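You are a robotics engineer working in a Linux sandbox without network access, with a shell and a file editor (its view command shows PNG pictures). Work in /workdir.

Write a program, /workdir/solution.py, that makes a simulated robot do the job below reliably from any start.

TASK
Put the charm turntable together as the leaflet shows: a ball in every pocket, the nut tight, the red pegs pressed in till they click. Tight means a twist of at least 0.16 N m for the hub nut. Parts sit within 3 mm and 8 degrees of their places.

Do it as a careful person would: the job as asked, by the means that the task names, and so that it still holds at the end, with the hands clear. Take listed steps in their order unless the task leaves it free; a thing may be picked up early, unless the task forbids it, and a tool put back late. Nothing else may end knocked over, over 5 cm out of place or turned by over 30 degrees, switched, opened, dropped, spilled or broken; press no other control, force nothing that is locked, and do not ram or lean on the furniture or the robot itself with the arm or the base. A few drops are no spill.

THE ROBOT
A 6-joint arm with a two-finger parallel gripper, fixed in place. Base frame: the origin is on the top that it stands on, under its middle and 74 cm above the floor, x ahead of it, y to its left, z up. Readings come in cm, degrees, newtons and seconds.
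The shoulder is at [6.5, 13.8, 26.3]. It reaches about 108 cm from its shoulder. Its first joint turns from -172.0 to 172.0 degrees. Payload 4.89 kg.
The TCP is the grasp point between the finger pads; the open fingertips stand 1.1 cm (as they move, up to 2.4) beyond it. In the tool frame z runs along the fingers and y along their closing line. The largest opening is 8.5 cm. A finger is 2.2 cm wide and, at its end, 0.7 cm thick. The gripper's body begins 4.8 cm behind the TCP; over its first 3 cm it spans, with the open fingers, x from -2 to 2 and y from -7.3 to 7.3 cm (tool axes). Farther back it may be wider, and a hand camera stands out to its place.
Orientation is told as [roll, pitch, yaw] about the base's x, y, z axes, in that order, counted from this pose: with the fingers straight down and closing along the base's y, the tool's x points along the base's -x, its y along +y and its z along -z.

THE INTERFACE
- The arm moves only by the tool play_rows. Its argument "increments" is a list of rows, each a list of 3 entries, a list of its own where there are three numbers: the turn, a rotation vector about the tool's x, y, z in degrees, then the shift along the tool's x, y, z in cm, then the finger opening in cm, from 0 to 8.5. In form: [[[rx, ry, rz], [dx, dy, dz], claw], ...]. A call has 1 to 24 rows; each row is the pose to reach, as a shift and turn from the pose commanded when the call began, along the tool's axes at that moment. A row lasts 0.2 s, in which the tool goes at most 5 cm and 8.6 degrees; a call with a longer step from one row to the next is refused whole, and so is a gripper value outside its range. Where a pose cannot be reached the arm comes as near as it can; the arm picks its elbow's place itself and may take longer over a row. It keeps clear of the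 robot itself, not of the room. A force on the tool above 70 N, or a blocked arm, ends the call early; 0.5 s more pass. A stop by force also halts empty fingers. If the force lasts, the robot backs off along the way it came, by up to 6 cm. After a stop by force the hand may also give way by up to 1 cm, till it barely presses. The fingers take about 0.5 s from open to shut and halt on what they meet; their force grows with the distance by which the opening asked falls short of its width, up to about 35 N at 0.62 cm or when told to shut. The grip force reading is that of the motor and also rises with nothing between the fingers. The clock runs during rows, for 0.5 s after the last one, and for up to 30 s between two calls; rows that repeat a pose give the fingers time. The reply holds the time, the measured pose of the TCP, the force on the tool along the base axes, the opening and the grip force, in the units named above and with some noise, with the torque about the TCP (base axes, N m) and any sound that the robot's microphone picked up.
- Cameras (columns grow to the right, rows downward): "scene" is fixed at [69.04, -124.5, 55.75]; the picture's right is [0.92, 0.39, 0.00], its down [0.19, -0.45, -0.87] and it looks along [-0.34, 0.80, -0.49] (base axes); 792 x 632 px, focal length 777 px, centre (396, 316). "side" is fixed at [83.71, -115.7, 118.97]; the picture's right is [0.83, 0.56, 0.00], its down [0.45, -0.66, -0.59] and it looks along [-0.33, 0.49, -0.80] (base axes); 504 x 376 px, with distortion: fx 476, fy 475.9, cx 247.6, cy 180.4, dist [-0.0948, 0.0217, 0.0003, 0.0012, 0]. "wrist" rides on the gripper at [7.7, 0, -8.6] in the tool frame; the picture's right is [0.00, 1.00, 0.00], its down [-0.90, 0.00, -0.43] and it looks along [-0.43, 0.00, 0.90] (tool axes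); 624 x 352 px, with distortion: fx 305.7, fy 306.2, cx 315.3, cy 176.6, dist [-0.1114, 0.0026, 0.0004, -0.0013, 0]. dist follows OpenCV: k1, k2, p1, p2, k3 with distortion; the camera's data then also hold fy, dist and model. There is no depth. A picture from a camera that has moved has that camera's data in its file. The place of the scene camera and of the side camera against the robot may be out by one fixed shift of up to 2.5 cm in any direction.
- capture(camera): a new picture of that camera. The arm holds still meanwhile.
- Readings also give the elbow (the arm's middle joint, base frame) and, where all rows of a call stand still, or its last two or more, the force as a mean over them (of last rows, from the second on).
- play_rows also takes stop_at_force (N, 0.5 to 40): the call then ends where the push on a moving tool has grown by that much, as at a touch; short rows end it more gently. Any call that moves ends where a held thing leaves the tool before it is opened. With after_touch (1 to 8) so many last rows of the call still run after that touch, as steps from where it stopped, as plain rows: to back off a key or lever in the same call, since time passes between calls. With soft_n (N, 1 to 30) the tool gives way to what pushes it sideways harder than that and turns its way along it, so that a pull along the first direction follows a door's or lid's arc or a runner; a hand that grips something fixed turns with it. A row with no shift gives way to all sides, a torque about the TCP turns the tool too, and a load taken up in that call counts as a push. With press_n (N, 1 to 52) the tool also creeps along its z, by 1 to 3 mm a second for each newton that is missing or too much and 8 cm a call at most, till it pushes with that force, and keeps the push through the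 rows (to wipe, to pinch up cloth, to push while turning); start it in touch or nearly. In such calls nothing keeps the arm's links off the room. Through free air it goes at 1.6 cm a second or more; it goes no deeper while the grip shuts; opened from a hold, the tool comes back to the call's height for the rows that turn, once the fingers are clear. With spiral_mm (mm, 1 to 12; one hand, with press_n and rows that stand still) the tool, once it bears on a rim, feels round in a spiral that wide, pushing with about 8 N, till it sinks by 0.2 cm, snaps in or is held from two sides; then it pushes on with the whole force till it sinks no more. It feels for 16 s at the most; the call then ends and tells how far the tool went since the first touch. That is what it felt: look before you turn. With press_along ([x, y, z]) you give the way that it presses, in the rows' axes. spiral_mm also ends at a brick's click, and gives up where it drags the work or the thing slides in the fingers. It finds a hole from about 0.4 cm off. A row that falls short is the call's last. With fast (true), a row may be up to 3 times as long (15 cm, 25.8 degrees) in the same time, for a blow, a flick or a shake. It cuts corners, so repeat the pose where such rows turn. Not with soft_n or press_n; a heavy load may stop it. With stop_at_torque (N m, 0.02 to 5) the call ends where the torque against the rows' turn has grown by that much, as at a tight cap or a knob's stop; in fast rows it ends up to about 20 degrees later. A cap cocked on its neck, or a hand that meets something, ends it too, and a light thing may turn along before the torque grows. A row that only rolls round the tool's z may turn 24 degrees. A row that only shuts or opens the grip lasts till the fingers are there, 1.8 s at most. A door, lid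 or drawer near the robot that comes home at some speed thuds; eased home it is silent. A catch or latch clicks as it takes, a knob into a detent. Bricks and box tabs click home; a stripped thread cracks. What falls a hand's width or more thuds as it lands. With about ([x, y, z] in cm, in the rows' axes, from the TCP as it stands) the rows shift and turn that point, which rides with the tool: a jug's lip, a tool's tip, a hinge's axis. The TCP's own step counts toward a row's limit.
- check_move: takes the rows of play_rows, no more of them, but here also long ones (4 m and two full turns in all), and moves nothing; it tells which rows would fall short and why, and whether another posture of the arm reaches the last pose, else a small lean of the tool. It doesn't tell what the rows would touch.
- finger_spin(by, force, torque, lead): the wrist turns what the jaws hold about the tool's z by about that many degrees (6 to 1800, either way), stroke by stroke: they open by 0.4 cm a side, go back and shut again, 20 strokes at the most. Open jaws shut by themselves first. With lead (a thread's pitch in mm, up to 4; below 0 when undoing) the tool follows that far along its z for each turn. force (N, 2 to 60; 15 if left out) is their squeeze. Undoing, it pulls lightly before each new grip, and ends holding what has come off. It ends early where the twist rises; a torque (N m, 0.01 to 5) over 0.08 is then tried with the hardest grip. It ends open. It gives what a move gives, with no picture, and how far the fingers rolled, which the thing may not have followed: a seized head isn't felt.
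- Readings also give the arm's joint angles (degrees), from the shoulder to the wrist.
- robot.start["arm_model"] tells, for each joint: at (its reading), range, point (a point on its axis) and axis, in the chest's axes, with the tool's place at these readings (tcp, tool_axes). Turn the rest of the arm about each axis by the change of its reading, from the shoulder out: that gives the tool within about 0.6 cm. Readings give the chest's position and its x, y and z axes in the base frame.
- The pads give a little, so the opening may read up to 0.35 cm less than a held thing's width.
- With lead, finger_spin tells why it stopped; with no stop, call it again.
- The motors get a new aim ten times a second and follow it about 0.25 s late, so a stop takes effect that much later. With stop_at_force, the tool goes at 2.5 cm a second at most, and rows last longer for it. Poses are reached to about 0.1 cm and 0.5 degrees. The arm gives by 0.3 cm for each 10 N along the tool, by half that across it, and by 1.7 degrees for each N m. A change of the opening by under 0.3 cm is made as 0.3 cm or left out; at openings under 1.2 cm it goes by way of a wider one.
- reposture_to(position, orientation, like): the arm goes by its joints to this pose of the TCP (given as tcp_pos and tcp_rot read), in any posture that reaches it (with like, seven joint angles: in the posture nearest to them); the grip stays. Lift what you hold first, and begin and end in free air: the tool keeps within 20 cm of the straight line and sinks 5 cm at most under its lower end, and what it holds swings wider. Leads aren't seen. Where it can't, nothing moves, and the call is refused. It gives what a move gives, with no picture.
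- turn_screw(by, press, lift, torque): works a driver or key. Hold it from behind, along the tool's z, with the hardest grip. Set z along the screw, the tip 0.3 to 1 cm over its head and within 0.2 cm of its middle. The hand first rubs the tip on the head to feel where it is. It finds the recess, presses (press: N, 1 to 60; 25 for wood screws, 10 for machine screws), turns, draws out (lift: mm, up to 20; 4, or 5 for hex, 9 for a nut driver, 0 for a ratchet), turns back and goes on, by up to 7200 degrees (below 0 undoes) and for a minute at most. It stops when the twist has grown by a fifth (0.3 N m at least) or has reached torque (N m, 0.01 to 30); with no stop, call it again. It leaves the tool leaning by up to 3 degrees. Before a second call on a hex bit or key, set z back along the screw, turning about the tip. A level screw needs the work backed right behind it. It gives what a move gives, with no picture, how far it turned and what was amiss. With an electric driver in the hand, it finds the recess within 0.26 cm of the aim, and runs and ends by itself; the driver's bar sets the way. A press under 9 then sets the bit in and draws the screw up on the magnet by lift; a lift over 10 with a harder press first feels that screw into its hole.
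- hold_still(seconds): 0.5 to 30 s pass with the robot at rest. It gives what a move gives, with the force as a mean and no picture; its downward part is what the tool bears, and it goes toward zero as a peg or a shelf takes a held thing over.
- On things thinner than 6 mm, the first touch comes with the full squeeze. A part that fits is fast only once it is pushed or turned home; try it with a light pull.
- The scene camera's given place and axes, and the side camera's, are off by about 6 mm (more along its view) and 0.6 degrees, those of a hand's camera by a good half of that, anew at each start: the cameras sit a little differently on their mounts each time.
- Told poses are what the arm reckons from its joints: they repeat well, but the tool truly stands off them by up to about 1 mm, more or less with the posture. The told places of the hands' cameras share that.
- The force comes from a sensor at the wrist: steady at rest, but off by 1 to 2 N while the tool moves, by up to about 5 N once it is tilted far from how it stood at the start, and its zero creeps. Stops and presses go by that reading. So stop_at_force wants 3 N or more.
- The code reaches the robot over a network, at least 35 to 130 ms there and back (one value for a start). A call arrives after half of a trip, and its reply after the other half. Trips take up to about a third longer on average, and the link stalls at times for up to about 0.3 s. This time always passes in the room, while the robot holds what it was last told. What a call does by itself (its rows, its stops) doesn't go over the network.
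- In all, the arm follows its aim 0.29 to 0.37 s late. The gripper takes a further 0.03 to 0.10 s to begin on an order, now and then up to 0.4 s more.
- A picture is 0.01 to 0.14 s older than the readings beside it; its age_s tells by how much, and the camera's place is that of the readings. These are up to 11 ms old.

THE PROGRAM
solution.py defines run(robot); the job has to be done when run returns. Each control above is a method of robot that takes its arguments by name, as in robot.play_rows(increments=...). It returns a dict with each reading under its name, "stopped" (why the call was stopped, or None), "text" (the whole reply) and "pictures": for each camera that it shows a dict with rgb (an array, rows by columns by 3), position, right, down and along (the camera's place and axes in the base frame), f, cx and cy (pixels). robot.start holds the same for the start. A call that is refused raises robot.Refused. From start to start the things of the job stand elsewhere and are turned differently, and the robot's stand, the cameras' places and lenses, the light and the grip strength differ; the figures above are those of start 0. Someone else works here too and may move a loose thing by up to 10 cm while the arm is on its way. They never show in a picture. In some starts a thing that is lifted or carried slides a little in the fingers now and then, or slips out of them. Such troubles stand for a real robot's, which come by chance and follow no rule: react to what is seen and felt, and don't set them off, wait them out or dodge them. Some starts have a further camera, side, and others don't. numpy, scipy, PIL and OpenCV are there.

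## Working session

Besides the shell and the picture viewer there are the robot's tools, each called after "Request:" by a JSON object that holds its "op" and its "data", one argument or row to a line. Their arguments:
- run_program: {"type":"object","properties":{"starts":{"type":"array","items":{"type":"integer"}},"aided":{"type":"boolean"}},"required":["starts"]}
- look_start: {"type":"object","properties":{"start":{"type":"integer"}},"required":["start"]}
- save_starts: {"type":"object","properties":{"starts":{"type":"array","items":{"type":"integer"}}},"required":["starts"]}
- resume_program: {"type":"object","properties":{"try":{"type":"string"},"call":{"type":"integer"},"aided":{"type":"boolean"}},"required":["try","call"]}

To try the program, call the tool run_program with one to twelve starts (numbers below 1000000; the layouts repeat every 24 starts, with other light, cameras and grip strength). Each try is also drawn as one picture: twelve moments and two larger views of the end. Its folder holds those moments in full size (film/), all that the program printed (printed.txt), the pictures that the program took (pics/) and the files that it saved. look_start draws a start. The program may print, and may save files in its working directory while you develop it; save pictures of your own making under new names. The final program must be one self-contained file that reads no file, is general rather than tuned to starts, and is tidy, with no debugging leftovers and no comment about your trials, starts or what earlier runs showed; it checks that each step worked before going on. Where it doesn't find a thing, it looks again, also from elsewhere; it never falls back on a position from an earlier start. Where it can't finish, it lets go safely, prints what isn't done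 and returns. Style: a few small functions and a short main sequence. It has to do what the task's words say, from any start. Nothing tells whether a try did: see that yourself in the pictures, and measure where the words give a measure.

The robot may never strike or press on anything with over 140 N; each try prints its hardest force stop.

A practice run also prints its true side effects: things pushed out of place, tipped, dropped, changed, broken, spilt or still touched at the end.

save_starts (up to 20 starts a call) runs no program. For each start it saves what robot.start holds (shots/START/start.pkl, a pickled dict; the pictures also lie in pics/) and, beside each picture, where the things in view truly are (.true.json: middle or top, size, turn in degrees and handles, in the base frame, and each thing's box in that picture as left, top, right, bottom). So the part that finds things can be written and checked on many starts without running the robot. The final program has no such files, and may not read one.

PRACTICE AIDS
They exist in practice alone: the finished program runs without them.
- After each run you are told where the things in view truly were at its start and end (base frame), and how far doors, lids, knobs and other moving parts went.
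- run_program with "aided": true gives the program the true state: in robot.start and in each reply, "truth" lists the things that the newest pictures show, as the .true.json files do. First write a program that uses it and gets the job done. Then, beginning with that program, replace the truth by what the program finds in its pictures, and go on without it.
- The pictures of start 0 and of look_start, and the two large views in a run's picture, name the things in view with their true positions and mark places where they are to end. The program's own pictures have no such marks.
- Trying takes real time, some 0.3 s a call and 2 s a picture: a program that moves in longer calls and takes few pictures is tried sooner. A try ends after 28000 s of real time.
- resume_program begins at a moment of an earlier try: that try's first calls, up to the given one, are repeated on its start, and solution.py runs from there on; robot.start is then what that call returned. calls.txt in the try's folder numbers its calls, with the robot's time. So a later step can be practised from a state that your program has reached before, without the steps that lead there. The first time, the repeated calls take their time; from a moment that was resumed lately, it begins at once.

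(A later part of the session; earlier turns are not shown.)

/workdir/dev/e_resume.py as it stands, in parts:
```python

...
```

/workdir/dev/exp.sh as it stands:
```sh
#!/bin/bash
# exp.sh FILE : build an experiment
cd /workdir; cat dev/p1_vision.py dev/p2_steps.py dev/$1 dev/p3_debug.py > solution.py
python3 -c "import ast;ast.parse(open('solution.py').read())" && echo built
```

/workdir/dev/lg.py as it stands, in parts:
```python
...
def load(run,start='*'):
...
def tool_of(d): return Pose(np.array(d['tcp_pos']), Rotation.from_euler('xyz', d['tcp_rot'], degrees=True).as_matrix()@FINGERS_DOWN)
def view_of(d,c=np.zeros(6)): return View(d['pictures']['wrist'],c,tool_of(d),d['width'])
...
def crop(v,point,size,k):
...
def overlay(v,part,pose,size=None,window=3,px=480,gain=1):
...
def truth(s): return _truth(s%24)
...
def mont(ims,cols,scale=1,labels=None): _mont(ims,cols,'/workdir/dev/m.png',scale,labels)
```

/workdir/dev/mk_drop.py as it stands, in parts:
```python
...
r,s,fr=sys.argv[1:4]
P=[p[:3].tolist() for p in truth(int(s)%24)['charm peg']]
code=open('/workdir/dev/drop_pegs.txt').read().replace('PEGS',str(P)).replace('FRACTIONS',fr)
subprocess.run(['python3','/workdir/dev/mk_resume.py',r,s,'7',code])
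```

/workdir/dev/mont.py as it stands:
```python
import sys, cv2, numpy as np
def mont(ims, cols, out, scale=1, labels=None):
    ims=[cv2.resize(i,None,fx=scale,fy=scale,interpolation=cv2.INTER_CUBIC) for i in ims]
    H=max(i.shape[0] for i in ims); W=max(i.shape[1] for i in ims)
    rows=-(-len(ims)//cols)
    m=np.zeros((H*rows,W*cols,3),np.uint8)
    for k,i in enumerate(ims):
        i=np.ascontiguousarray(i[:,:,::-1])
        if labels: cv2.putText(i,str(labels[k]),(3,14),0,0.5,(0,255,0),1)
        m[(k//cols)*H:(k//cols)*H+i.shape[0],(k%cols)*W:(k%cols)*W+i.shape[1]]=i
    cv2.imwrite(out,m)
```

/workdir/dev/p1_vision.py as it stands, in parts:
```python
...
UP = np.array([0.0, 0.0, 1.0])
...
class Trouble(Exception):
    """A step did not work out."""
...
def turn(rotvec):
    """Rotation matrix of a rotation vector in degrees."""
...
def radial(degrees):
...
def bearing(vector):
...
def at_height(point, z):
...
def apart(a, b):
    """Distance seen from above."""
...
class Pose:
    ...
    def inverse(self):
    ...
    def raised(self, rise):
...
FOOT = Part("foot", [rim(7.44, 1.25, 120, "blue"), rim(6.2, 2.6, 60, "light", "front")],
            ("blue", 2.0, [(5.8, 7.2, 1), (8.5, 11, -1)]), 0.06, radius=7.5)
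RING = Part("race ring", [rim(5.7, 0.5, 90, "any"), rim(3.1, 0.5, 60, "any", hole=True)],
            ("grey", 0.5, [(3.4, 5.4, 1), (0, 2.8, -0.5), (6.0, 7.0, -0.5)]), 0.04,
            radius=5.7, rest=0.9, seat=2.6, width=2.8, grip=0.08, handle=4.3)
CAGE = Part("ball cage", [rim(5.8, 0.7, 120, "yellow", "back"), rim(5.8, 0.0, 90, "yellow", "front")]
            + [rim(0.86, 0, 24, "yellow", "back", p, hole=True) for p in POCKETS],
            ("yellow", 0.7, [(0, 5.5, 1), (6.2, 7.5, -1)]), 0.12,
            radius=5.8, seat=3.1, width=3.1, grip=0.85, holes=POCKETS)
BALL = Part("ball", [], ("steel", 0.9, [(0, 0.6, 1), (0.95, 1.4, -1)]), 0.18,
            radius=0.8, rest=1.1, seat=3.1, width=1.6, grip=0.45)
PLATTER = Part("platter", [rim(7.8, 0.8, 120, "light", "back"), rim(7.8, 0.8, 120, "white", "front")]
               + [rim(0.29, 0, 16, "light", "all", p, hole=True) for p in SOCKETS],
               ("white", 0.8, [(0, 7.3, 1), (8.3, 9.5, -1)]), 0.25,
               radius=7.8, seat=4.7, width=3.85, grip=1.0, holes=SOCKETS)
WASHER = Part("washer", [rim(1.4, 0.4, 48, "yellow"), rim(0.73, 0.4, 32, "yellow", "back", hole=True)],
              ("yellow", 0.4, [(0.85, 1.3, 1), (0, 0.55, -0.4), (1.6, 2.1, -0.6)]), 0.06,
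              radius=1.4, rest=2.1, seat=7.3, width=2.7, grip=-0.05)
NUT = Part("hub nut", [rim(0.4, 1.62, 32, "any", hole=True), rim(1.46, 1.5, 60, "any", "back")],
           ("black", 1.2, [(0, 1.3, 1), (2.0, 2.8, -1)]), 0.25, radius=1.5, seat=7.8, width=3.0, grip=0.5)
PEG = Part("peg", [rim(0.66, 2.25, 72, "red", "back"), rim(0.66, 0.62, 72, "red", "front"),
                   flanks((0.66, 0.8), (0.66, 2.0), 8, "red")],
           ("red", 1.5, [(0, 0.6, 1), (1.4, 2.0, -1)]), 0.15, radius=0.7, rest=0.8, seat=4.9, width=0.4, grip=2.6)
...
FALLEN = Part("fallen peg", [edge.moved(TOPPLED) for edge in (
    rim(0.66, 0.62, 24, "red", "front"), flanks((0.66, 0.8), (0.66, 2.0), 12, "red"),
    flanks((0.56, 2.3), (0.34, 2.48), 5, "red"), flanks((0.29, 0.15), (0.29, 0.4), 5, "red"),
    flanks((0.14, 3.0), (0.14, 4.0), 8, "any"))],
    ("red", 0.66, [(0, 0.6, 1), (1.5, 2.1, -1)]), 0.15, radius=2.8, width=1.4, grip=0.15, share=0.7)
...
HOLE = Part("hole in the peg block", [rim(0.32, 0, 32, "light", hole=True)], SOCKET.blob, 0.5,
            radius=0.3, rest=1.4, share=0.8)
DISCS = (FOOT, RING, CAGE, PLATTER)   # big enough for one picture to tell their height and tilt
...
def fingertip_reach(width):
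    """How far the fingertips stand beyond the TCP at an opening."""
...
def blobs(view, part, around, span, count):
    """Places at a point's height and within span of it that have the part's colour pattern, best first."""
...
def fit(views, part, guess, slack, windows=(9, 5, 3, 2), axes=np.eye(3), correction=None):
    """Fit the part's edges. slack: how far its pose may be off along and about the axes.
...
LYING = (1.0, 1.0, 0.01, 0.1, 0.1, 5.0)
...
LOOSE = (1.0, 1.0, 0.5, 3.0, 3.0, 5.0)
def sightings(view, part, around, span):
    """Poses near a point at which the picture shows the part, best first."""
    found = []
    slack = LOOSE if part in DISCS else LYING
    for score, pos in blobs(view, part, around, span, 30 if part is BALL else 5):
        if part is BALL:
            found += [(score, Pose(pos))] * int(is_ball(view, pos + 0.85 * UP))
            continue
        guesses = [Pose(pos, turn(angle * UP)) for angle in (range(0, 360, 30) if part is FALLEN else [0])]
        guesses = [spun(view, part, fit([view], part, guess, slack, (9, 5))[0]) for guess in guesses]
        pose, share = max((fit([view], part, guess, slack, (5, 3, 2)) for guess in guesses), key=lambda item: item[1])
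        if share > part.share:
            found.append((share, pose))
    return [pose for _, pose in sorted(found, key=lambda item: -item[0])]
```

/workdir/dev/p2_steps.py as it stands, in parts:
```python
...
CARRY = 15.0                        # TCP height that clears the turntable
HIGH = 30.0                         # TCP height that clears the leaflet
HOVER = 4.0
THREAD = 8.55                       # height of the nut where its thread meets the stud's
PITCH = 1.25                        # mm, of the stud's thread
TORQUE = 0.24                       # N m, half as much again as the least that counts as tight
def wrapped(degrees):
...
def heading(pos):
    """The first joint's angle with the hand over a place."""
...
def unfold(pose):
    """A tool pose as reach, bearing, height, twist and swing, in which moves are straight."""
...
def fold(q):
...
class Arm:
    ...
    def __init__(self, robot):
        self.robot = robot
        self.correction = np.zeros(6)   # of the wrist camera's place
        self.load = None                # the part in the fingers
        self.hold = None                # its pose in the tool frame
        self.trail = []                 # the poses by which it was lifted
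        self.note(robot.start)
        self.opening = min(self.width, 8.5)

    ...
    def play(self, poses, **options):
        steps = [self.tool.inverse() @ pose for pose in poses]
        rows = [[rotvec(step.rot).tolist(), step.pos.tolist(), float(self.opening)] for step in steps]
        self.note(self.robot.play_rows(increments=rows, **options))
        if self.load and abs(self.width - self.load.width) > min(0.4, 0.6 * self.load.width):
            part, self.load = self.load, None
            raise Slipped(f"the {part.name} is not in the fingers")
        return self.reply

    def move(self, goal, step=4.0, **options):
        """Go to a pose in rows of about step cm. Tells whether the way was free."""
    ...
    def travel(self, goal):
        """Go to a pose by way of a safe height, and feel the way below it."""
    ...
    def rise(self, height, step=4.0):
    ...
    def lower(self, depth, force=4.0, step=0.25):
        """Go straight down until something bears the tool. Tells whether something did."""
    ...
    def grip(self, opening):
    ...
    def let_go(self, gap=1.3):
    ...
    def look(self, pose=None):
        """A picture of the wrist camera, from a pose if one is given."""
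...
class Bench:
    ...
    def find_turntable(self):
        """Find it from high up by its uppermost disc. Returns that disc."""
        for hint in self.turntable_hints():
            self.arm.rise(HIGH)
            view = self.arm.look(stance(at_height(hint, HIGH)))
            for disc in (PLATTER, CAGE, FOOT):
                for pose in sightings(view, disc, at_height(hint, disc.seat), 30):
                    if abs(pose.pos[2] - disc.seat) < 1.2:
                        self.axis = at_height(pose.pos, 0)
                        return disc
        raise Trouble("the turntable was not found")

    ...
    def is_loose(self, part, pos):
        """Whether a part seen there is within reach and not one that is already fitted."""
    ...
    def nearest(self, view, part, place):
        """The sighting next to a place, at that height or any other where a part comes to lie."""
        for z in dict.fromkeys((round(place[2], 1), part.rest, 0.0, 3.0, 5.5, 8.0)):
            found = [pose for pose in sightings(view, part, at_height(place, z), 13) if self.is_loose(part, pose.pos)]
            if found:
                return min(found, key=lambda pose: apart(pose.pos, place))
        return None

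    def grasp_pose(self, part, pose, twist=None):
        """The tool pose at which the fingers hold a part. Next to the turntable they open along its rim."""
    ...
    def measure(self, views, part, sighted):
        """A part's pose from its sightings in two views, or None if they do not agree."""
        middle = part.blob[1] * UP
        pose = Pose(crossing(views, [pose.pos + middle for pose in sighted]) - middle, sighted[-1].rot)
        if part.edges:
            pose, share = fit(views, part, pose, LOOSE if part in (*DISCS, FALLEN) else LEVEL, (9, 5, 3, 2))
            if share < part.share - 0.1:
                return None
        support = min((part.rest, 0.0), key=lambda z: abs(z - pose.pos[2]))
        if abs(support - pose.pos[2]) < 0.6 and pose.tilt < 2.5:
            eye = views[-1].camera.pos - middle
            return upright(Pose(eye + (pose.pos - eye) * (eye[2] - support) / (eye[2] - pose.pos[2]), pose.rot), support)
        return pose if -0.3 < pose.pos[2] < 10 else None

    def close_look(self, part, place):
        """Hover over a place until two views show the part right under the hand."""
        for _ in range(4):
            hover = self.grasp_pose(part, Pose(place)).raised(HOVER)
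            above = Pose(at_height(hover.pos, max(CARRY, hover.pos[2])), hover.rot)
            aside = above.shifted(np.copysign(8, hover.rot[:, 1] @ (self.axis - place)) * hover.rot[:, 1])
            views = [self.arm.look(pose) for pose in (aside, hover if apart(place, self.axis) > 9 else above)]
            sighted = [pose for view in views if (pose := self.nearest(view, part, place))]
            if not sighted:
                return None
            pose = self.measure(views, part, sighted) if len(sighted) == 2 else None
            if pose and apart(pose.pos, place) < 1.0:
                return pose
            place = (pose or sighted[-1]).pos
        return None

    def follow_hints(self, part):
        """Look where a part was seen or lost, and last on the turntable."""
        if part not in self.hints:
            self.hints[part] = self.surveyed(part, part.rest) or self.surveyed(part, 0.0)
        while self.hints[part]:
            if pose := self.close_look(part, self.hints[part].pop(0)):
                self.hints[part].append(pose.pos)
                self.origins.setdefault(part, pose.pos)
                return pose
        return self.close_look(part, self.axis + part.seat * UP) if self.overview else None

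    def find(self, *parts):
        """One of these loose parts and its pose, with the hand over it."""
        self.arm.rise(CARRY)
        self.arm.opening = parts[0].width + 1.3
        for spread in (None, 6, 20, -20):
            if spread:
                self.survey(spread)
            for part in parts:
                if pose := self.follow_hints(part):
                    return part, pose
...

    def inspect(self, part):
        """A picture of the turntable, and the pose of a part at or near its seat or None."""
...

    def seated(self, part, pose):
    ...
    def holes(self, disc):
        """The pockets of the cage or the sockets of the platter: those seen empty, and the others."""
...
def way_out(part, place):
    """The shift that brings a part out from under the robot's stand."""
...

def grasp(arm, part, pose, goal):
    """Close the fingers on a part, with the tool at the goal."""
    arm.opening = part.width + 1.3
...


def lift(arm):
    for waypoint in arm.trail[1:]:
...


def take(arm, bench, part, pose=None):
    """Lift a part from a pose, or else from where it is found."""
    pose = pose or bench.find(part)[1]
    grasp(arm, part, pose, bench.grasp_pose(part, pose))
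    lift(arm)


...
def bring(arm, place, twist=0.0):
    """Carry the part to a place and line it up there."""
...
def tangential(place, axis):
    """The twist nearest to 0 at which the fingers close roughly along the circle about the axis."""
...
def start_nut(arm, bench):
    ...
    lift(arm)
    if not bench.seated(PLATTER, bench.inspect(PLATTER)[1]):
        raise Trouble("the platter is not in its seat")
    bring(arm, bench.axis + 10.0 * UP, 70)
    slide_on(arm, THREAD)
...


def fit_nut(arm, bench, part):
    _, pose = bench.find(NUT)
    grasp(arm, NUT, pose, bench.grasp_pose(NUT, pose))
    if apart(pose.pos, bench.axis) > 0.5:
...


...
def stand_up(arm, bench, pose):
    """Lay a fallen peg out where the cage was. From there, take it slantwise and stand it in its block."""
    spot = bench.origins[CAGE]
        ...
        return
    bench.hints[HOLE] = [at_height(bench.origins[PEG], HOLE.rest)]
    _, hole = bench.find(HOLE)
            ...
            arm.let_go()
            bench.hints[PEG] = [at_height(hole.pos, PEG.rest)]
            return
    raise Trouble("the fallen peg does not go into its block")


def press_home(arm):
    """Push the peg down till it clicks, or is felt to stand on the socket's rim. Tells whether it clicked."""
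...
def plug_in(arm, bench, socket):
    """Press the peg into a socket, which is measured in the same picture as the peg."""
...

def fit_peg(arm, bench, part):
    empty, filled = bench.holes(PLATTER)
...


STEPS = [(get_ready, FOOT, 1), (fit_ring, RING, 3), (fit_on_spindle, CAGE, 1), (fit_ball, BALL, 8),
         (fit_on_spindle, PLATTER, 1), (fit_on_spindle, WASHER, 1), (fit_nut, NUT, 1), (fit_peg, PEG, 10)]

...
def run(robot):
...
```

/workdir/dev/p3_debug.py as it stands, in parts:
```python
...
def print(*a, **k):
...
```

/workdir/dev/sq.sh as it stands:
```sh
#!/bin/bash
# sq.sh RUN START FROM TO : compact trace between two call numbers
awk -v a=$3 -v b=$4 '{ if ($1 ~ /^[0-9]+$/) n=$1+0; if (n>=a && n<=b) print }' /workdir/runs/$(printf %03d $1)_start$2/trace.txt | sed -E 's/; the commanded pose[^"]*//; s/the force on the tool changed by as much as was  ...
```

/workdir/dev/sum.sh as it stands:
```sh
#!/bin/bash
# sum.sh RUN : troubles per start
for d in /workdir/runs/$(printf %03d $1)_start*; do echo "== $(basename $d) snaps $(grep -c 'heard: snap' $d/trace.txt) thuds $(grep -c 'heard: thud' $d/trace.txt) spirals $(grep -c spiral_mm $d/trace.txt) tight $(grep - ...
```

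```bash
cd /workdir; dev/sum.sh 29
```

```text
== 029_start1 snaps 4 thuds 0 spirals 2 tight 1 pegtries 4 surveys 1
405 peg: the peg has slid in the fingers
436 peg: the peg has slid in the fingers
== 029_start10 snaps 4 thuds 0 spirals 1 tight 1 pegtries 4 surveys 1
52 foot: the turntable is not where it was
426 peg: the peg is not in the fingers
== 029_start11 snaps 3 thuds 0 spirals 1 tight 1 pegtries 3 surveys 4
280 platter: the platter is not in the fingers
462 peg: the peg is not in the fingers
765 peg: the peg was not found
765 Not done: peg
== 029_start3 snaps 3 thuds 1 spirals 2 tight 1 pegtries 3 surveys 1
407 peg: the peg is not in the fingers
488 peg: the fingers did not get down to the fallen peg
516 peg: the arm did not get through
550 peg: the arm did not get through
584 peg: the arm did not get through
608 peg: the arm did not get through
640 peg: the fingers did not get down to the fallen peg
664 peg: the arm did not get through
688 peg: the arm did not get through
722 peg: the arm did not get through
750 peg: the arm did not get through
778 peg: the arm did not get through
812 peg: the arm did not get through
846 peg: the arm did not get through
880 peg: the arm did not get through
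914 peg: the arm did not get through
914 Not done: peg
== 029_start4 snaps 0 thuds 0 spirals 0 tight 0 pegtries 0 surveys 3
7 foot: the turntable was not found
13 foot: the turntable was not found
19 foot: the turntable was not found
25 foot: the turntable was not found
31 foot: the turntable was not found
173 foot: the ball cage was not found
173 Not done: race ring, ball cage, ball, platter, washer, hub nut, peg
== 029_start5 snaps 4 thuds 0 spirals 0 tight 1 pegtries 4 surveys 2
== 029_start6 snaps 4 thuds 0 spirals 0 tight 1 pegtries 4 surveys 1
274 ball: the ball cage is not in its seat
== 029_start7 snaps 3 thuds 1 spirals 0 tight 1 pegtries 3 surveys 1
391 peg: the peg is not in the fingers
500 peg: the fingers did not get down to the fallen peg
525 peg: the fingers did not get down to the fallen peg
556 peg: the fingers did not get down to the fallen peg
587 peg: the fingers did not get down to the fallen peg
612 peg: the fingers did not get down to the fallen peg
637 peg: the fingers did not get down to the fallen peg
662 peg: the fingers did not get down to the fallen peg
693 peg: the fingers did not get down to the fallen peg
718 peg: the fingers did not get down to the fallen peg
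749 peg: the fingers did not get down to the fallen peg
774 peg: the fingers did not get down to the fallen peg
799 peg: the fingers did not get down to the fallen peg
830 peg: the fingers did not get down to the fallen peg
855 peg: the fingers did not get down to the fallen peg
880 peg: the fingers did not get down to the fallen peg
880 Not done: peg
```

```bash
cd /workdir && for a in "3 405 407" "7 389 391" "11 460 462" "10 424 426"; do set -- $a; echo == $1; W=200 dev/sq.sh 29 $1 $2 $3; done; echo; X="PIC|look>|free|holes" dev/sq.sh 29 3 478 516 | grep -v "recover\|inspect\|axis"; echo; X="PIC|look>|free|holes" dev/sq.sh 29 7 490 500; echo;  grep -E "measure (fallen )?peg" runs/029_start11/trace.txt | grep -v fit | tail -8 | cut -c1-150
```

```text
== 3
405 take>lift>move 6  [26.01, -82.7, 7.82] [-0.1, -0.1, -85.3] F [-0.2, -0.1, -0.4] w 0.42 27.2 
406 travel>rise>move 5  [26.02, -82.71, 16.59] [-0.1, 0.0, -85.3] F [-0.3, -0.1, -0.2] w 0.42 26.4 
407 tm 15  [18.32, -54.47, 16.54] [0.2, -0.1, -108.8] F [0.6, -0.3, -0.4] w 0.0 25.5 ['heard: thud', 'row 13: the held thing left the tool
##### 407 peg: the peg is not in the fingers
== 7
389 take>lift>move 6  [17.92, -83.41, 7.78] [-0.1, 0.2, -91.2] F [0.0, 0.2, -0.5] w 0.42 36.3 
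390 travel>rise>move 5  [17.92, -83.4, 16.6] [-0.1, 0.2, -91.2] F [-0.2, -0.2, -0.5] w 0.42 35.7 
391 tm 18  [24.71, -54.25, 16.54] [0.2, -0.3, -79.9] F [-0.2, 0.2, -0.2] w 0.0 32.6 ['heard: thud', 'row 13: the held thing left the tool
##### 391 peg: the peg is not in the fingers
== 11
460 take>grasp>grip 3  [44.74, 78.95, 5.88] [-0.2, 0.1, 55.0] F [-0.2, 0.3, 1.0] w 0.4 37.7 
461 take>lift>move 6  [44.75, 78.94, 7.81] [-0.2, 0.0, 55.0] F [-0.1, 0.0, 0.3] w 0.4 37.3 
462 travel>rise>move 5  [44.79, 78.95, 16.63] [0.2, 0.1, 55.0] F [0.2, 0.4, 0.5] w 0.0 33.7 ['row 5: the held thing left the tool
##### 462 peg: the peg is not in the fingers
== 10
424 take>grasp>grip 3  [27.88, -82.45, 5.86] [0.2, 0.2, -83.9] F [-0.7, -0.8, 0.2] w 0.41 34.6 
425 take>lift>move 6  [27.91, -82.48, 7.86] [0.2, 0.2, -83.9] F [-0.3, -0.7, 0.3] w 0.41 34.5 
426 travel>rise>move 5  [27.87, -82.47, 15.43] [0.2, 0.2, -83.9] F [-0.9, -0.6, 0.8] w 0.0 31.0 ['row 4: the held thing left the tool
##### 426 peg: the peg is not in the fingers

     fit measure fallen peg [ 17.82 -55.32  -0.03] tilt 2.4 share 0.97 moved [ 0.02  0.01 -0.04] [[17.5, -43.1, 7.0], [4.9, 9.1], 0)] 
     measure fallen peg [ 17.81 -55.33   0.  ] tilt 0.0 [[17.5, -43.1, 7.0], [4.9, 9.1], 0)]
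486 stand_up>grasp>tm 23  [18.01, -55.09, 14.93] [-0.1, 0.0, -83.7] F [-0.2, 0.0, 0.4] w 2.7 0.1 
487 stand_up>grasp>tm 14  [17.78, -55.27, 14.93] [-0.1, 0.1, -172.5] F [0.3, -0.2, 0.2] w 2.7 0.0 
488 stand_up>grasp>move 23 {'saf': 5} [17.84, -55.38, 7.93] [-0.2, 0.2, -172.5] F [-0.2, -0.2, 3.1] w 2.7 0.2 ["row 17: force"]
##### 488 peg: the fingers did not get down to the fallen peg
     fit measure fallen peg [ 17.77 -55.41   0.1 ] tilt 1.1 share 0.89 moved [-0.01 -0.02  0.01] [[17.5, -43.1, 7.0], [4.9, 9.1], 0)] 
     measure fallen peg [ 17.79 -55.35   0.  ] tilt 0.0 [[17.5, -43.1, 7.0], [4.9, 9.1], 0)]
513 stand_up>grasp>travel>rise>move 4  [17.79, -55.3, 15.03] [-0.1, -0.3, 66.1] F [-0.3, -0.2, -0.4] w 2.7 0.1 
514 stand_up>grasp>tm 23  [17.85, -55.34, 15.0] [-0.1, -0.2, -83.6] F [-0.2, -0.3, -0.1] w 2.7 0.0 
515 stand_up>grasp>tm 14  [17.71, -55.34, 14.98] [0.0, -0.1, -172.3] F [-0.2, -0.2, -0.2] w 2.7 0.1 
516 stand_up>grasp>tm 10 {'saf': 8} [17.84, -55.41, 7.91] [-0.2, 0.0, -172.2] F [-0.2, 0.0, 3.2] w 2.7 0.3 ["row 9: force"]
##### 516 peg: the arm did not get through

     fit measure fallen peg [ 21.67 -56.65   0.09] tilt 4.2 share 0.96 moved [-0.06 -0.04  0.07] [[24.8, -44.7, 7.0], [4.9, 9.1], 0)] 
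     measure fallen peg [ 21.67 -56.65   0.09] tilt 4.2 [[24.8, -44.7, 7.0], [4.9, 9.1], 0)]
     fit measure fallen peg [ 21.75 -56.62  -0.01] tilt 2.2 share 0.85 moved [ 0.01 -0.02 -0.05] [[24.8, -44.7, 7.0], [4.9, 9.1], 0)] 
     measure fallen peg [ 21.75 -56.62   0.  ] tilt 0.0 [[24.8, -44.7, 7.0], [4.9, 9.1], 0)]
496 stand_up>grasp>travel>rise>move 4  [21.68, -56.68, 15.0] [0.0, 0.3, 49.2] F [-0.4, -0.4, -0.5] w 2.7 0.1 
497 stand_up>grasp>tm 23  [21.7, -56.66, 14.95] [-0.1, 0.0, -102.3] F [-0.3, -0.1, -0.5] w 2.7 0.1 
498 stand_up>grasp>tm 10  [21.73, -56.63, 15.03] [-0.1, 0.1, -164.3] F [-0.2, 0.3, 0.0] w 2.7 0.1 
499 stand_up>grasp>tm 10 {'saf': 8} [21.8, -56.59, 6.69] [-0.1, 0.1, -164.3] F [-0.5, 0.1, 0.0] w 2.7 0.0 
500 stand_up>grasp>move 10 {'saf': 5} [21.8, -56.69, 3.84] [-0.2, 0.1, -164.3] F [-0.5, 0.1, 2.5] w 2.7 0.2 ["row 9: force"]
##### 500 peg: the fingers did not get down to the fallen peg

     measure peg [32.96 44.05  4.84] tilt 0.1 [('TRUE', [23.7, 37.7, 7.0], [4.9, 9.1], 0)]
     measure fallen peg None
     measure fallen peg None
     measure peg [32.94 44.04  4.84] tilt 0.1 [('TRUE', [23.7, 37.7, 7.0], [4.9, 9.1], 0)]
     measure fallen peg None
     measure fallen peg None
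     measure peg [32.86 44.01  4.89] tilt 0.0 [('TRUE', [23.7, 37.7, 7.0], [4.9, 9.1], 0)]
     measure fallen peg None
```

```bash
cd /workdir && cat > dev/t19.py <<'E'
exec(open('/workdir/dev/lg.py').read())
ims=[];lab=[]
for s,n,pt in ((3,488,None),(7,500,None),(11,765,np.array([44.9,80.6,2.1]))):
    L,c=load(29,s)
    P=[(t,d) for t,d in L if 'fit_peg' in t and int(t.split()[0])<n and ('close_look' in t)]
    if pt is not None: P=[(t,d) for t,d in P if apart(tool_of(d).pos,pt)<12 and int(t.split()[0])>470]
    for t,d in P[-2:]:
        v=view_of(d,c); p=pt if pt is not None else at_height(tool_of(P[-1][1]).pos,0.7)
        im,f=crop(v,p,100,2); ims.append(im); lab.append(f'{s} {t[:4]}')
L,c=load(29,4)
for t,d in L[:3]:
    im=list(d['pictures'].values())[0]['rgb']; ims.append(cv2.resize(im,(400,400))); lab.append(t[:30])
mont(ims,3,1,lab)
E
python3 dev/t19.py
```

```text
(no output)
```

View /workdir/dev/m.png

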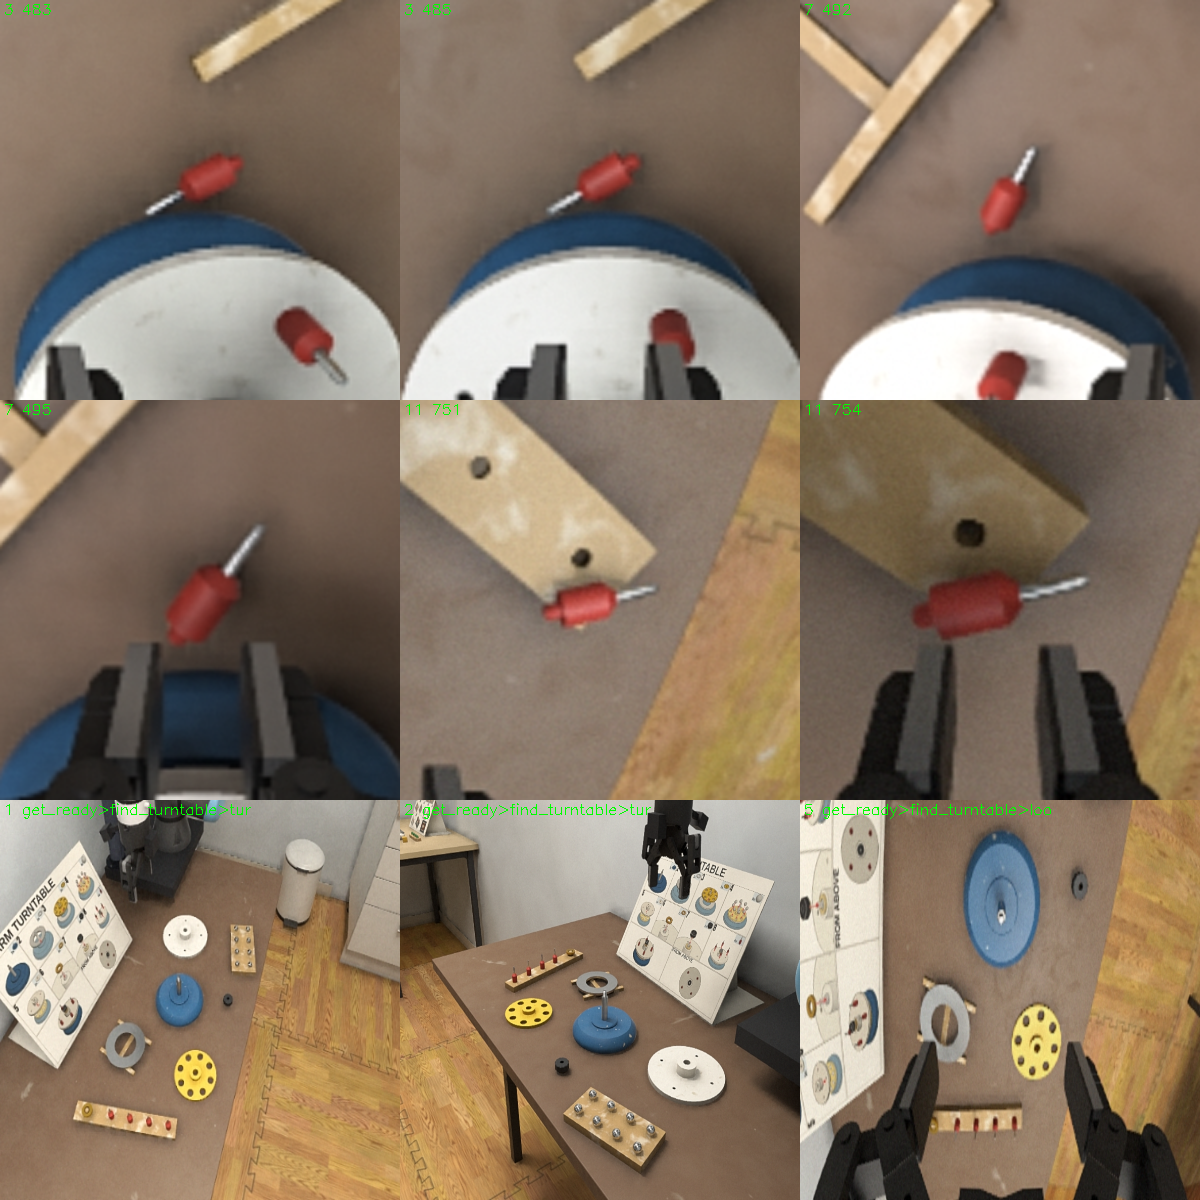

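```bash
cd /workdir && W=150 X="PIC|tm|rise" dev/sq.sh 29 4 1 70 | head -24; cat > dev/t20.py <<'E'
exec(open('/workdir/dev/lg.py').read())
L,c=load(29,4); ax=at_height(truth(4)['turntable foot'][0],0); ims=[]
for t,d in [x for x in L if 'find_turntable>look' in x[0]][:4]:
    v=view_of(d); B=blobs(v,FOOT,at_height(v.tool.pos,0),30,5)
    print(t[:20],v.tool.pos,[(round(s,2),(p-ax).round(1)) for s,p in B])
    for s,p in B[:1]:
        g=fit([v],FOOT,Pose(p),LOOSE,(9,5))[0]; q,sh=fit([v],FOOT,g,LOOSE,(5,3,2)); print((q.pos-ax).round(2),round(q.tilt,1),sh); ims.append(overlay(v,FOOT,q,px=500))
L,c=load(29,11)
P=[(t,d) for t,d in L if t[:3] in('751','754')]; V=[view_of(d,c) for t,d in P]; pt=np.array([44.9,80.6,0])
for z in (0,1.4,3):
    print(z,[[(p.pos.round(1),round(bearing(p.rot[:,0]))) for p in sightings(v,FALLEN,at_height(pt,z),13)] for v in V])
mont(ims,4)
E
python3 dev/t20.py; grep -B1 "measure fallen peg None" runs/029_start11/trace.txt | grep fit | cut -c1-120 | head
```

```text
##### 7 foot: the turntable was not found
##### 13 foot: the turntable was not found
##### 19 foot: the turntable was not found
##### 25 foot: the turntable was not found
##### 31 foot: the turntable was not found
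38 get_ready>calibrate>find>survey>move 7  [26.38, -30.24, 29.88] [0.1, -0.1, -77.8] F [-0.8, 0.0, -0.3] w 4.45 0.1 
40 get_ready>calibrate>find>survey>move 6  [33.03, -44.91, 30.01] [0.1, 0.0, -74.1] F [-0.6, 0.2, -0.2] w 4.45 0.0 
42 get_ready>calibrate>find>survey>move 5  [39.61, -59.33, 30.02] [-0.1, 0.3, -71.6] F [-0.3, 0.3, -0.1] w 4.45 0.0 
44 get_ready>calibrate>find>survey>move 5  [44.54, -70.34, 30.08] [-0.4, -0.4, -71.0] F [-0.5, 0.7, 0.4] w 4.45 0.1 
46 get_ready>calibrate>find>survey>move 23  [33.64, -75.42, 29.99] [-0.2, -0.4, 80.8] F [-0.2, -0.4, 0.1] w 4.45 0.1 
48 get_ready>calibrate>find>survey>move 6  [27.04, -60.71, 29.91] [0.0, 0.1, 77.0] F [-0.7, -0.5, 0.2] w 4.45 0.0 
50 get_ready>calibrate>find>survey>move 6  [20.45, -46.12, 29.96] [-0.2, 0.4, 71.1] F [-0.2, -0.2, 0.4] w 4.45 0.0 
52 get_ready>calibrate>find>survey>move 5  [14.63, -33.5, 30.08] [0.1, -0.2, 61.8] F [0.2, -0.2, 0.4] w 4.45 0.1 
     fit measure ball cage [ 38.71 -64.38  -0.93] tilt 0.9 share 0.94 moved [ 0.02 -0.04 -0.1 ] [[38.7, -64.7, 0.8], [0.0, 1.5], 0)] 
     measure ball cage None
     fit measure ball cage [ 38.7  -64.37  -0.94] tilt 0.8 share 0.94 moved [ 0.01 -0.01 -0.03] [[38.7, -64.7, 0.8], [0.0, 1.5], 0)] 
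     measure ball cage None
     fit measure ball cage [ 38.71 -64.36  -0.94] tilt 0.8 share 0.95 moved [ 0.01 -0.02 -0.05] [[38.7, -64.7, 0.8], [0.0, 1.5], 0)] 
     measure ball cage None
5 get_ready>find_tur [ 27.91 -48.67  29.99] [(np.float64(0.21), array([0.3, 0.8, 0. ]))]
[ 0.09  0.5  -1.22] 0.6 1.0
7 get_ready>find_tur [ 27.93 -49.72  30.03] [(np.float64(0.21), array([0.2, 0.6, 0. ]))]
[ 0.09  0.48 -1.28] 0.5 1.0
11 get_ready>find_tu [ 27.92 -48.64  30.02] [(np.float64(0.21), array([0.3, 0.8, 0. ]))]
[ 0.07  0.47 -1.25] 0.7 0.9917355371900827
13 get_ready>find_tu [ 27.99 -49.63  30.01] [(np.float64(0.21), array([0.2, 0.6, 0. ]))]
[ 0.11  0.48 -1.25] 0.7 1.0
0 [[(array([45.3, 81.1,  0. ]), 161)], []]
1.4 [[(array([45.5, 80.3,  1.4]), 161)], [(array([45.5, 80.3,  1.4]), 161)]]
3 [[], []]
     fit measure fallen peg [32.68 43.81  6.29] tilt 6.2 share 0.37 moved [ 0.43  0.18 -0.81] [('TRUE', [23.7, 37.7, 7.0
     fit measure fallen peg [32.89 43.47  6.91] tilt 2.1 share 0.27 moved [ 0.05 -0.42  0.24] [('TRUE', [23.7, 37.7, 7.0
     fit measure fallen peg [21.44 45.88 15.35] tilt 1.0 share 0.05 moved [-0.41 -0.06  0.  ] [('TRUE', [23.7, 37.7, 7.0
     fit measure fallen peg [33.23 43.92  6.44] tilt 0.6 share 0.32 moved [ 0.39  0.01 -0.25] [('TRUE', [23.7, 37.7, 7.0
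     fit measure fallen peg [26.1  49.32 13.41] tilt 0.8 share 0.05 moved [-0.06  0.18 -0.13] [('TRUE', [23.7, 37.7, 7.0
     fit measure fallen peg [32.52 43.69  6.14] tilt 5.1 share 0.22 moved [ 0.38  0.05 -0.89] [('TRUE', [23.7, 37.7, 7.0
```

View /workdir/dev/m.png

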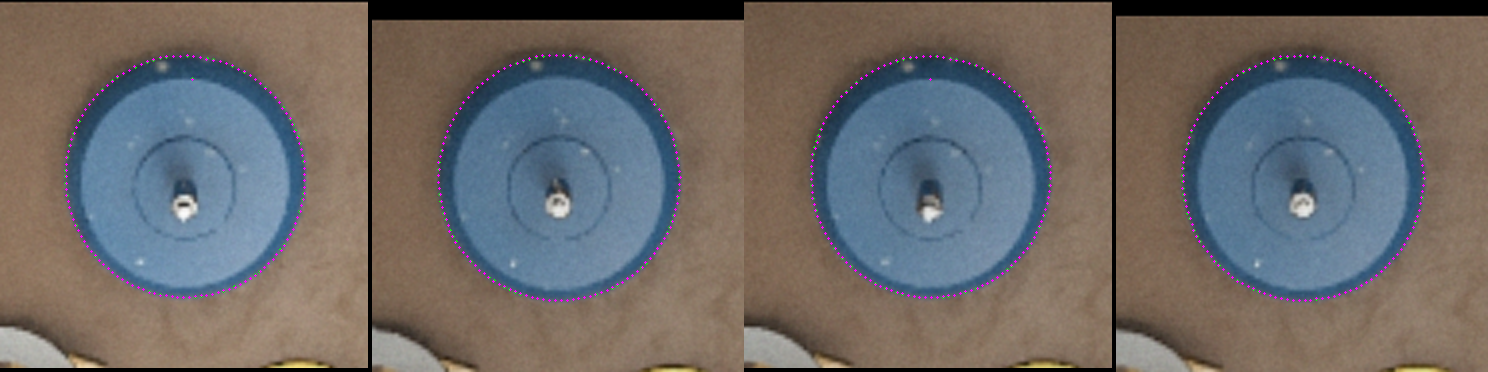

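```bash
cd /workdir && cp dev/p2_steps.py dev/p2_v3.py && python3 - <<'E'
p='dev/p1_vision.py'; s=open(p).read()
def rep(a,b):
    global s
    assert s.count(a)==1,(s.count(a),a); s=s.replace(a,b)
rep('''    slack = LOOSE if part in DISCS else LYING
    for score, pos in blobs(view, part, around, span, 30 if part is BALL else 5):''','''    slack = LOOSE if part in (*DISCS, FALLEN) else LYING
    for score, pos in blobs(view, part, around, span, 30 if part is BALL else 6):''')
open(p,'w').write(s)
p='dev/p2_steps.py'; s=open(p).read()
rep('''if self.load and abs(self.width - self.load.width) > min(0.4, 0.6 * self.load.width):''','''if self.load and self.width < self.opening + 0.2:''')
rep('''        part, self.load = self.load, None
        self.grip(part.width + gap)''','''        self.load = None
        self.grip(self.width + gap)''')
rep('''if abs(pose.pos[2] - disc.seat) < 1.2:''','''if abs(pose.pos[2] - disc.seat) < (3 if disc is FOOT else 1.2):''')
rep('''        return pose if -0.3 < pose.pos[2] < 10 else None''','''        return pose if (-2 if part in DISCS else -0.4) < pose.pos[2] < 10 else None''')
rep('''(round(place[2], 1), part.rest, 0.0, 3.0, 5.5, 8.0)''','''(round(place[2], 1), part.rest, 0.0, 1.4, 3.0, 5.5, 8.0)''')
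rep('''            if pose and apart(pose.pos, place) < 1.0:
                return pose
''','''            if pose and apart(pose.pos, place) < 1.0:
                return pose if self.is_loose(part, pose.pos) else None
''')
rep('''        """Look where a part was seen or lost, and last on the turntable."""
''','''        """Look where a part was seen or lost, and last on the turntable."""
        self.arm.rise(CARRY)
        self.arm.opening = part.width + 1.3
''')
rep('''        self.arm.rise(CARRY)
        self.arm.opening = parts[0].width + 1.3
''','')
a=s.index('def grasp(arm, part, pose, goal):'); b=s.index('def lift(arm):')
s=s[:a]+'''def reach(arm, goal, opening, way=UP):
    """Bring the open fingers to a goal from a direction, or else back out. Tells whether they are there."""
    start = goal.shifted(way * max(min(arm.tool.pos[2], CARRY) - goal.pos[2], 3 if way[2] > 0.999 else 6))
    arm.opening = opening
    arm.travel(start)
    arm.move(goal, 0.5, stop_at_force=5)
    there = arm.tool.pos[2] < goal.pos[2] + 0.3
    if not there:
        arm.move(start, 1.0)
    return there


def grasp(arm, part, pose, goal):
    """Close the fingers on a part, with the tool at the goal."""
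    if not reach(arm, goal, part.width + 1.3):
        raise Trouble(f"the fingers did not get down to the {part.name}")
    arm.grip(max(part.width - 1.0, 0))
    if abs(arm.width - part.width) > min(0.4, part.width / 2):
        arm.grip(arm.width + 1.3)
        raise Trouble(f"the fingers did not close on the {part.name}")
    arm.load, arm.hold = part, arm.tool.inverse() @ pose
    arm.hold.pos[1] = np.sign(arm.hold.pos[1]) * part.handle
    arm.trail = [arm.tool, arm.tool.raised(2)]
    if (shift := way_out(part, pose.pos)).any():
        arm.trail[1:] = [arm.tool.raised(3.5), arm.tool.raised(3.5).shifted(shift)]


'''+s[b:]
rep('''def take(arm, bench, part, pose=None):
    """Lift a part from a pose, or else from where it is found."""
    pose = pose or bench.find(part)[1]
    grasp(arm, part, pose, bench.grasp_pose(part, pose))
    lift(arm)
''','''def holds(bench, part, pose):
    """Ways to get at a stray part: tool pose, opening and the direction to come from."""
    distance, outward = apart(pose.pos, bench.axis), bearing(pose.pos - bench.axis)
    if distance < 13.5 and pose.pos[2] < 3:
        lean, shift = 15 * (distance < HEMMED), max(8.65 - distance, 0)
        tries = [(outward + angle, shift + more) for angle, more in ((0, 0), (0, 0.5), (20, 0.3), (-20, 0.3))]
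    else:
        lean, along = 0, bearing(pose.rot[:, 0])
        tries = [(along + angle, shift) for shift in (0, 0.6, -0.6) for angle in (0, 90, 45, 135)]
    slant = turn(lean * np.cross(UP, radial(outward)))
    for direction, shift in tries:
        twist = wrapped(direction + 180 - heading(pose.pos))
        twist = twist if lean and abs(twist) < 150 else (twist + 90) % 180 - 90
        goal = bench.grasp_pose(part, Pose(pose.pos + shift * radial(direction)), twist)
        tips = goal.place(fingertip_reach(part.width) * UP)
        endways = (part is FALLEN) * (pose.rot[:, 0] @ goal.rot[:, 1])
        shifted = tips + slant @ (goal.pos - tips) + 0.7 * endways * goal.rot[:, 1] + lean / 60 * UP
        yield Pose(shifted, slant @ goal.rot), part.width + 1.3 + 3 * abs(endways), slant @ UP


def lay_out(arm, bench, part, pose):
    """Pick a stray part up in any way that there is room for, and lay it down in the open."""
    way = next((way for goal, opening, way in holds(bench, part, pose) if reach(arm, goal, opening, way)), None)
    if way is None:
        raise Trouble(f"there is no room for the fingers round the {part.name}")
    arm.grip(0)
    arm.hold, arm.trail = arm.tool.inverse() @ pose, [arm.tool, arm.tool.shifted(6 * way)]
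    lift(arm)
    arm.load = part
    spot = bench.clearing()
    goal = unfold(spot @ arm.hold.inverse())
    goal[3] = np.clip(goal[3], -150, 150)
    arm.travel(fold(goal).raised(1.5))
    arm.lower(1.8)
    arm.let_go()
    bench.hints[part] = [spot.pos]


def locate(arm, bench, part):
    """The pose of a loose part, which is first brought into the open if it lies against the turntable."""
    _, pose = bench.find(part)
    if part in (WASHER, NUT) and pose.pos[2] < 3 and apart(pose.pos, bench.axis) < HEMMED:
        lay_out(arm, bench, part, pose)
        _, pose = bench.find(part)
    return pose


def take(arm, bench, part, pose=None):
    """Lift a part from a pose, or else from where it is found."""
    pose = pose or locate(arm, bench, part)
    grasp(arm, part, pose, bench.grasp_pose(part, pose))
    lift(arm)
''')
rep('''HOVER = 4.0
''','''HOVER = 4.0
HEMMED = 10.2                       # nearer to the axis than this, the platter is in an upright hand's way
''')
rep('''    def inspect(self, part):''','''    def clearing(self):
        """A pose on the bare bench where the cage lay, facing away from the ring's rest."""
        place = at_height(self.origins[CAGE], 0)
        return Pose(place, turn(bearing(place - self.origins[RING]) * UP))

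    def inspect(self, part):''')
rep('''    if not bench.seated(PLATTER, bench.inspect(PLATTER)[1]):
        raise Trouble("the platter is not in its seat")
    bring(arm, bench.axis + 10.0 * UP, 70)''','''    bring(arm, bench.axis + 10.0 * UP, 70)''')
rep('''    _, pose = bench.find(NUT)
    grasp(arm, NUT''','''    pose = locate(arm, bench, NUT)
    grasp(arm, NUT''')
a=s.index('    """Lay a fallen peg out where'); b=s.index('    bench.hints[HOLE] =')
s=s[:a]+'''    """Lay a fallen peg out in the open. From there, take it slantwise by its pin and stand it in its block."""
    spot = bench.clearing()
    if apart(pose.pos, spot.pos) > 3 or pose.rot[:, 0] @ spot.rot[:, 0] < 0.9:
        return lay_out(arm, bench, FALLEN, pose)
'''+s[b:]
rep('''            bench.hints[PEG] = [at_height(hole.pos, PEG.rest)]
''','''            bench.hints[FALLEN] = []
            bench.hints[PEG].append(at_height(hole.pos, PEG.rest))
''')
a=s.index('def fit_peg('); b=s.index('STEPS = [')
s=s[:a]+'''def press_again(arm, bench, sockets):
    """A peg has come into a socket without a click, so press them all."""
    for socket in sockets:
        pose = Pose(at_height(socket, 5.3))
        grasp(arm, PEG, pose, bench.grasp_pose(PEG, pose, tangential(socket, bench.axis)))
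        press_home(arm)
        arm.let_go()
    bench.clicks = len(sockets)


def fit_peg(arm, bench, part):
    if bench.hints.get(FALLEN) and (pose := bench.follow_hints(FALLEN)):
        stand_up(arm, bench, pose)
        return False
    empty, filled = bench.holes(PLATTER)
    if len(filled) > bench.clicks:
        press_again(arm, bench, filled)
    elif not empty:
        return True
    elif (found := bench.find(PEG, FALLEN))[0] is PEG:
        take(arm, bench, *found)
        plug_in(arm, bench, empty[0])
    return False


'''+s[b:]
rep('(fit_peg, PEG, 10)]','(fit_peg, PEG, 16)]')
open(p,'w').write(s)
E
cat > dev/lost.txt <<'E'
bench.hints[PEG] = []; bench.hints[FALLEN] = [np.array(WHERE)]; bench.clicks = 3; bench.origins[PEG] = np.array(PEG0); bench.overview = [arm.look()]
E
cat > dev/mk_lost.py <<'E'
import sys,subprocess
sys.path.insert(0,'/workdir/dev'); from t3 import truth
r,s,w=sys.argv[1:4]
P=[p[:3].tolist() for p in truth(int(s)%24)['charm peg']]
code=open('/workdir/dev/lost.txt').read().strip().replace('PEG0',str(P[0])).replace('WHERE',w)
subprocess.run(['python3','/workdir/dev/mk_resume.py',r,s,'7',code])
E
grep -n "heard: snap" runs/029_start3/trace.txt runs/029_start7/trace.txt runs/029_start11/trace.txt | cut -c1-70; python3 dev/mk_lost.py 29 3 "[18.3,-54.5,0]"
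```

```text
runs/029_start3/trace.txt:457:362 fit_peg>plug_in>press_home>move 5  t
runs/029_start3/trace.txt:491:390 fit_peg>plug_in>press_home>move 5  t
runs/029_start3/trace.txt:551:437 fit_peg>plug_in>press_home>move 5  t
runs/029_start7/trace.txt:470:374 fit_peg>plug_in>press_home>move 5  t
runs/029_start7/trace.txt:528:419 fit_peg>plug_in>press_home>move 5  t
runs/029_start7/trace.txt:561:446 fit_peg>plug_in>press_home>move 5  t
runs/029_start11/trace.txt:493:391 fit_peg>plug_in>press_home>move 5  
runs/029_start11/trace.txt:527:419 fit_peg>plug_in>press_home>move 5  
runs/029_start11/trace.txt:560:446 fit_peg>plug_in>press_home>move 5  
built
```

```bash
cd /workdir && python3 - <<'E'
p='dev/p2_steps.py'; s=open(p).read()
a=s.index('        while self.hints[part]:'); b=s.index('    def find(self, *parts):')
s=s[:a]+'''        hints, pose = self.hints[part], None
        while hints and not pose:
            pose = self.close_look(part, hints.pop(0))
        if self.overview and not pose:
            pose = self.close_look(part, self.axis + part.seat * UP)
        if pose:
            hints.append(pose.pos)
            self.origins.setdefault(part, pose.pos)
        return pose

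'''+s[b:]
open(p,'w').write(s)
E
python3 dev/mk_lost.py 29 3 "[18.3,-54.5,0]"
```

```text
built
```

Request:
{"op": "resume_program", "data": {
  "try": "runs/029_start3",
  "call": 441,
  "aided": true
}}

```text
start 3: the program ran to its end; ended at 1255 s after 156 calls; force stops 0; side effects: none; picture: runs/030_start3/film.png
truly, at the start (base frame, cm): turntable foot middle [21.4, -47.1, 4.6], turned 84.0 degrees; race ring middle [11.7, -64.6, 1.2], turned 100.0 degrees; ball cage middle [35.4, -64.5, 0.8], turned 95.0 degrees; steel ball middle [37.6, -42.1, 1.9], turned 88.0 degrees; steel ball middle [37.8, -37.9, 1.9], turned 88.0 degrees; steel ball middle [37.9, -33.7, 1.9], turned 88.0 degrees; steel ball middle [38.0, -29.5, 1.9], turned 88.0 degrees; steel ball middle [33.4, -42.0, 1.9], turned 88.0 degrees; steel ball middle [33.6, -37.8, 1.9], turned 88.0 degrees; steel ball middle [33.7, -33.6, 1.9], turned 88.0 degrees; steel ball middle [33.8, -29.4, 1.9], turned 88.0 degrees; turntable platter middle [21.7, -27.1, 1.3], turned 93.0 degrees; brass washer middle [14.9, -86.5, 2.3], turned 109.0 degrees; hub nut middle [42.4, -51.7, 0.9], turned 59.0 degrees; charm peg middle [35.3, -79.5, 2.9], turned 109.0 degrees; charm peg middle [30.5, -81.2, 2.9], turned 109.0 degrees
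truly, at the end (base frame, cm): turntable foot middle [21.4, -47.1, 4.6], turned 84.0 degrees; race ring middle [21.4, -47.2, 2.9], turned 109.0 degrees; ball cage middle [21.3, -47.1, 3.9], turned 82.0 degrees; steel ball middle [21.9, -42.7, 3.9], turned 62.0 degrees; steel ball middle [17.0, -46.4, 3.9], turned 108.0 degrees; steel ball middle [24.0, -50.7, 3.9], turned 67.0 degrees; steel ball middle [20.7, -51.4, 3.9], turned 48.0 degrees; steel ball middle [24.9, -44.5, 3.9], turned 128.0 degrees; steel ball middle [25.7, -47.8, 3.9], turned -165.0 degrees; steel ball middle [18.7, -43.6, 3.9], turned 66.0 degrees; steel ball middle [17.8, -49.6, 3.9], turned 35.0 degrees; turntable platter middle [21.4, -47.1, 6.0], turned 85.0 degrees; brass washer middle [21.4, -47.1, 7.5], turned 107.0 degrees; hub nut middle [21.4, -47.1, 8.7], turned 117.0 degrees; charm peg middle [25.7, -43.5, 7.0], turned 73.0 degrees; charm peg middle [17.8, -42.8, 7.0], turned 116.0 degrees
peg: the peg is not in the fingers
```

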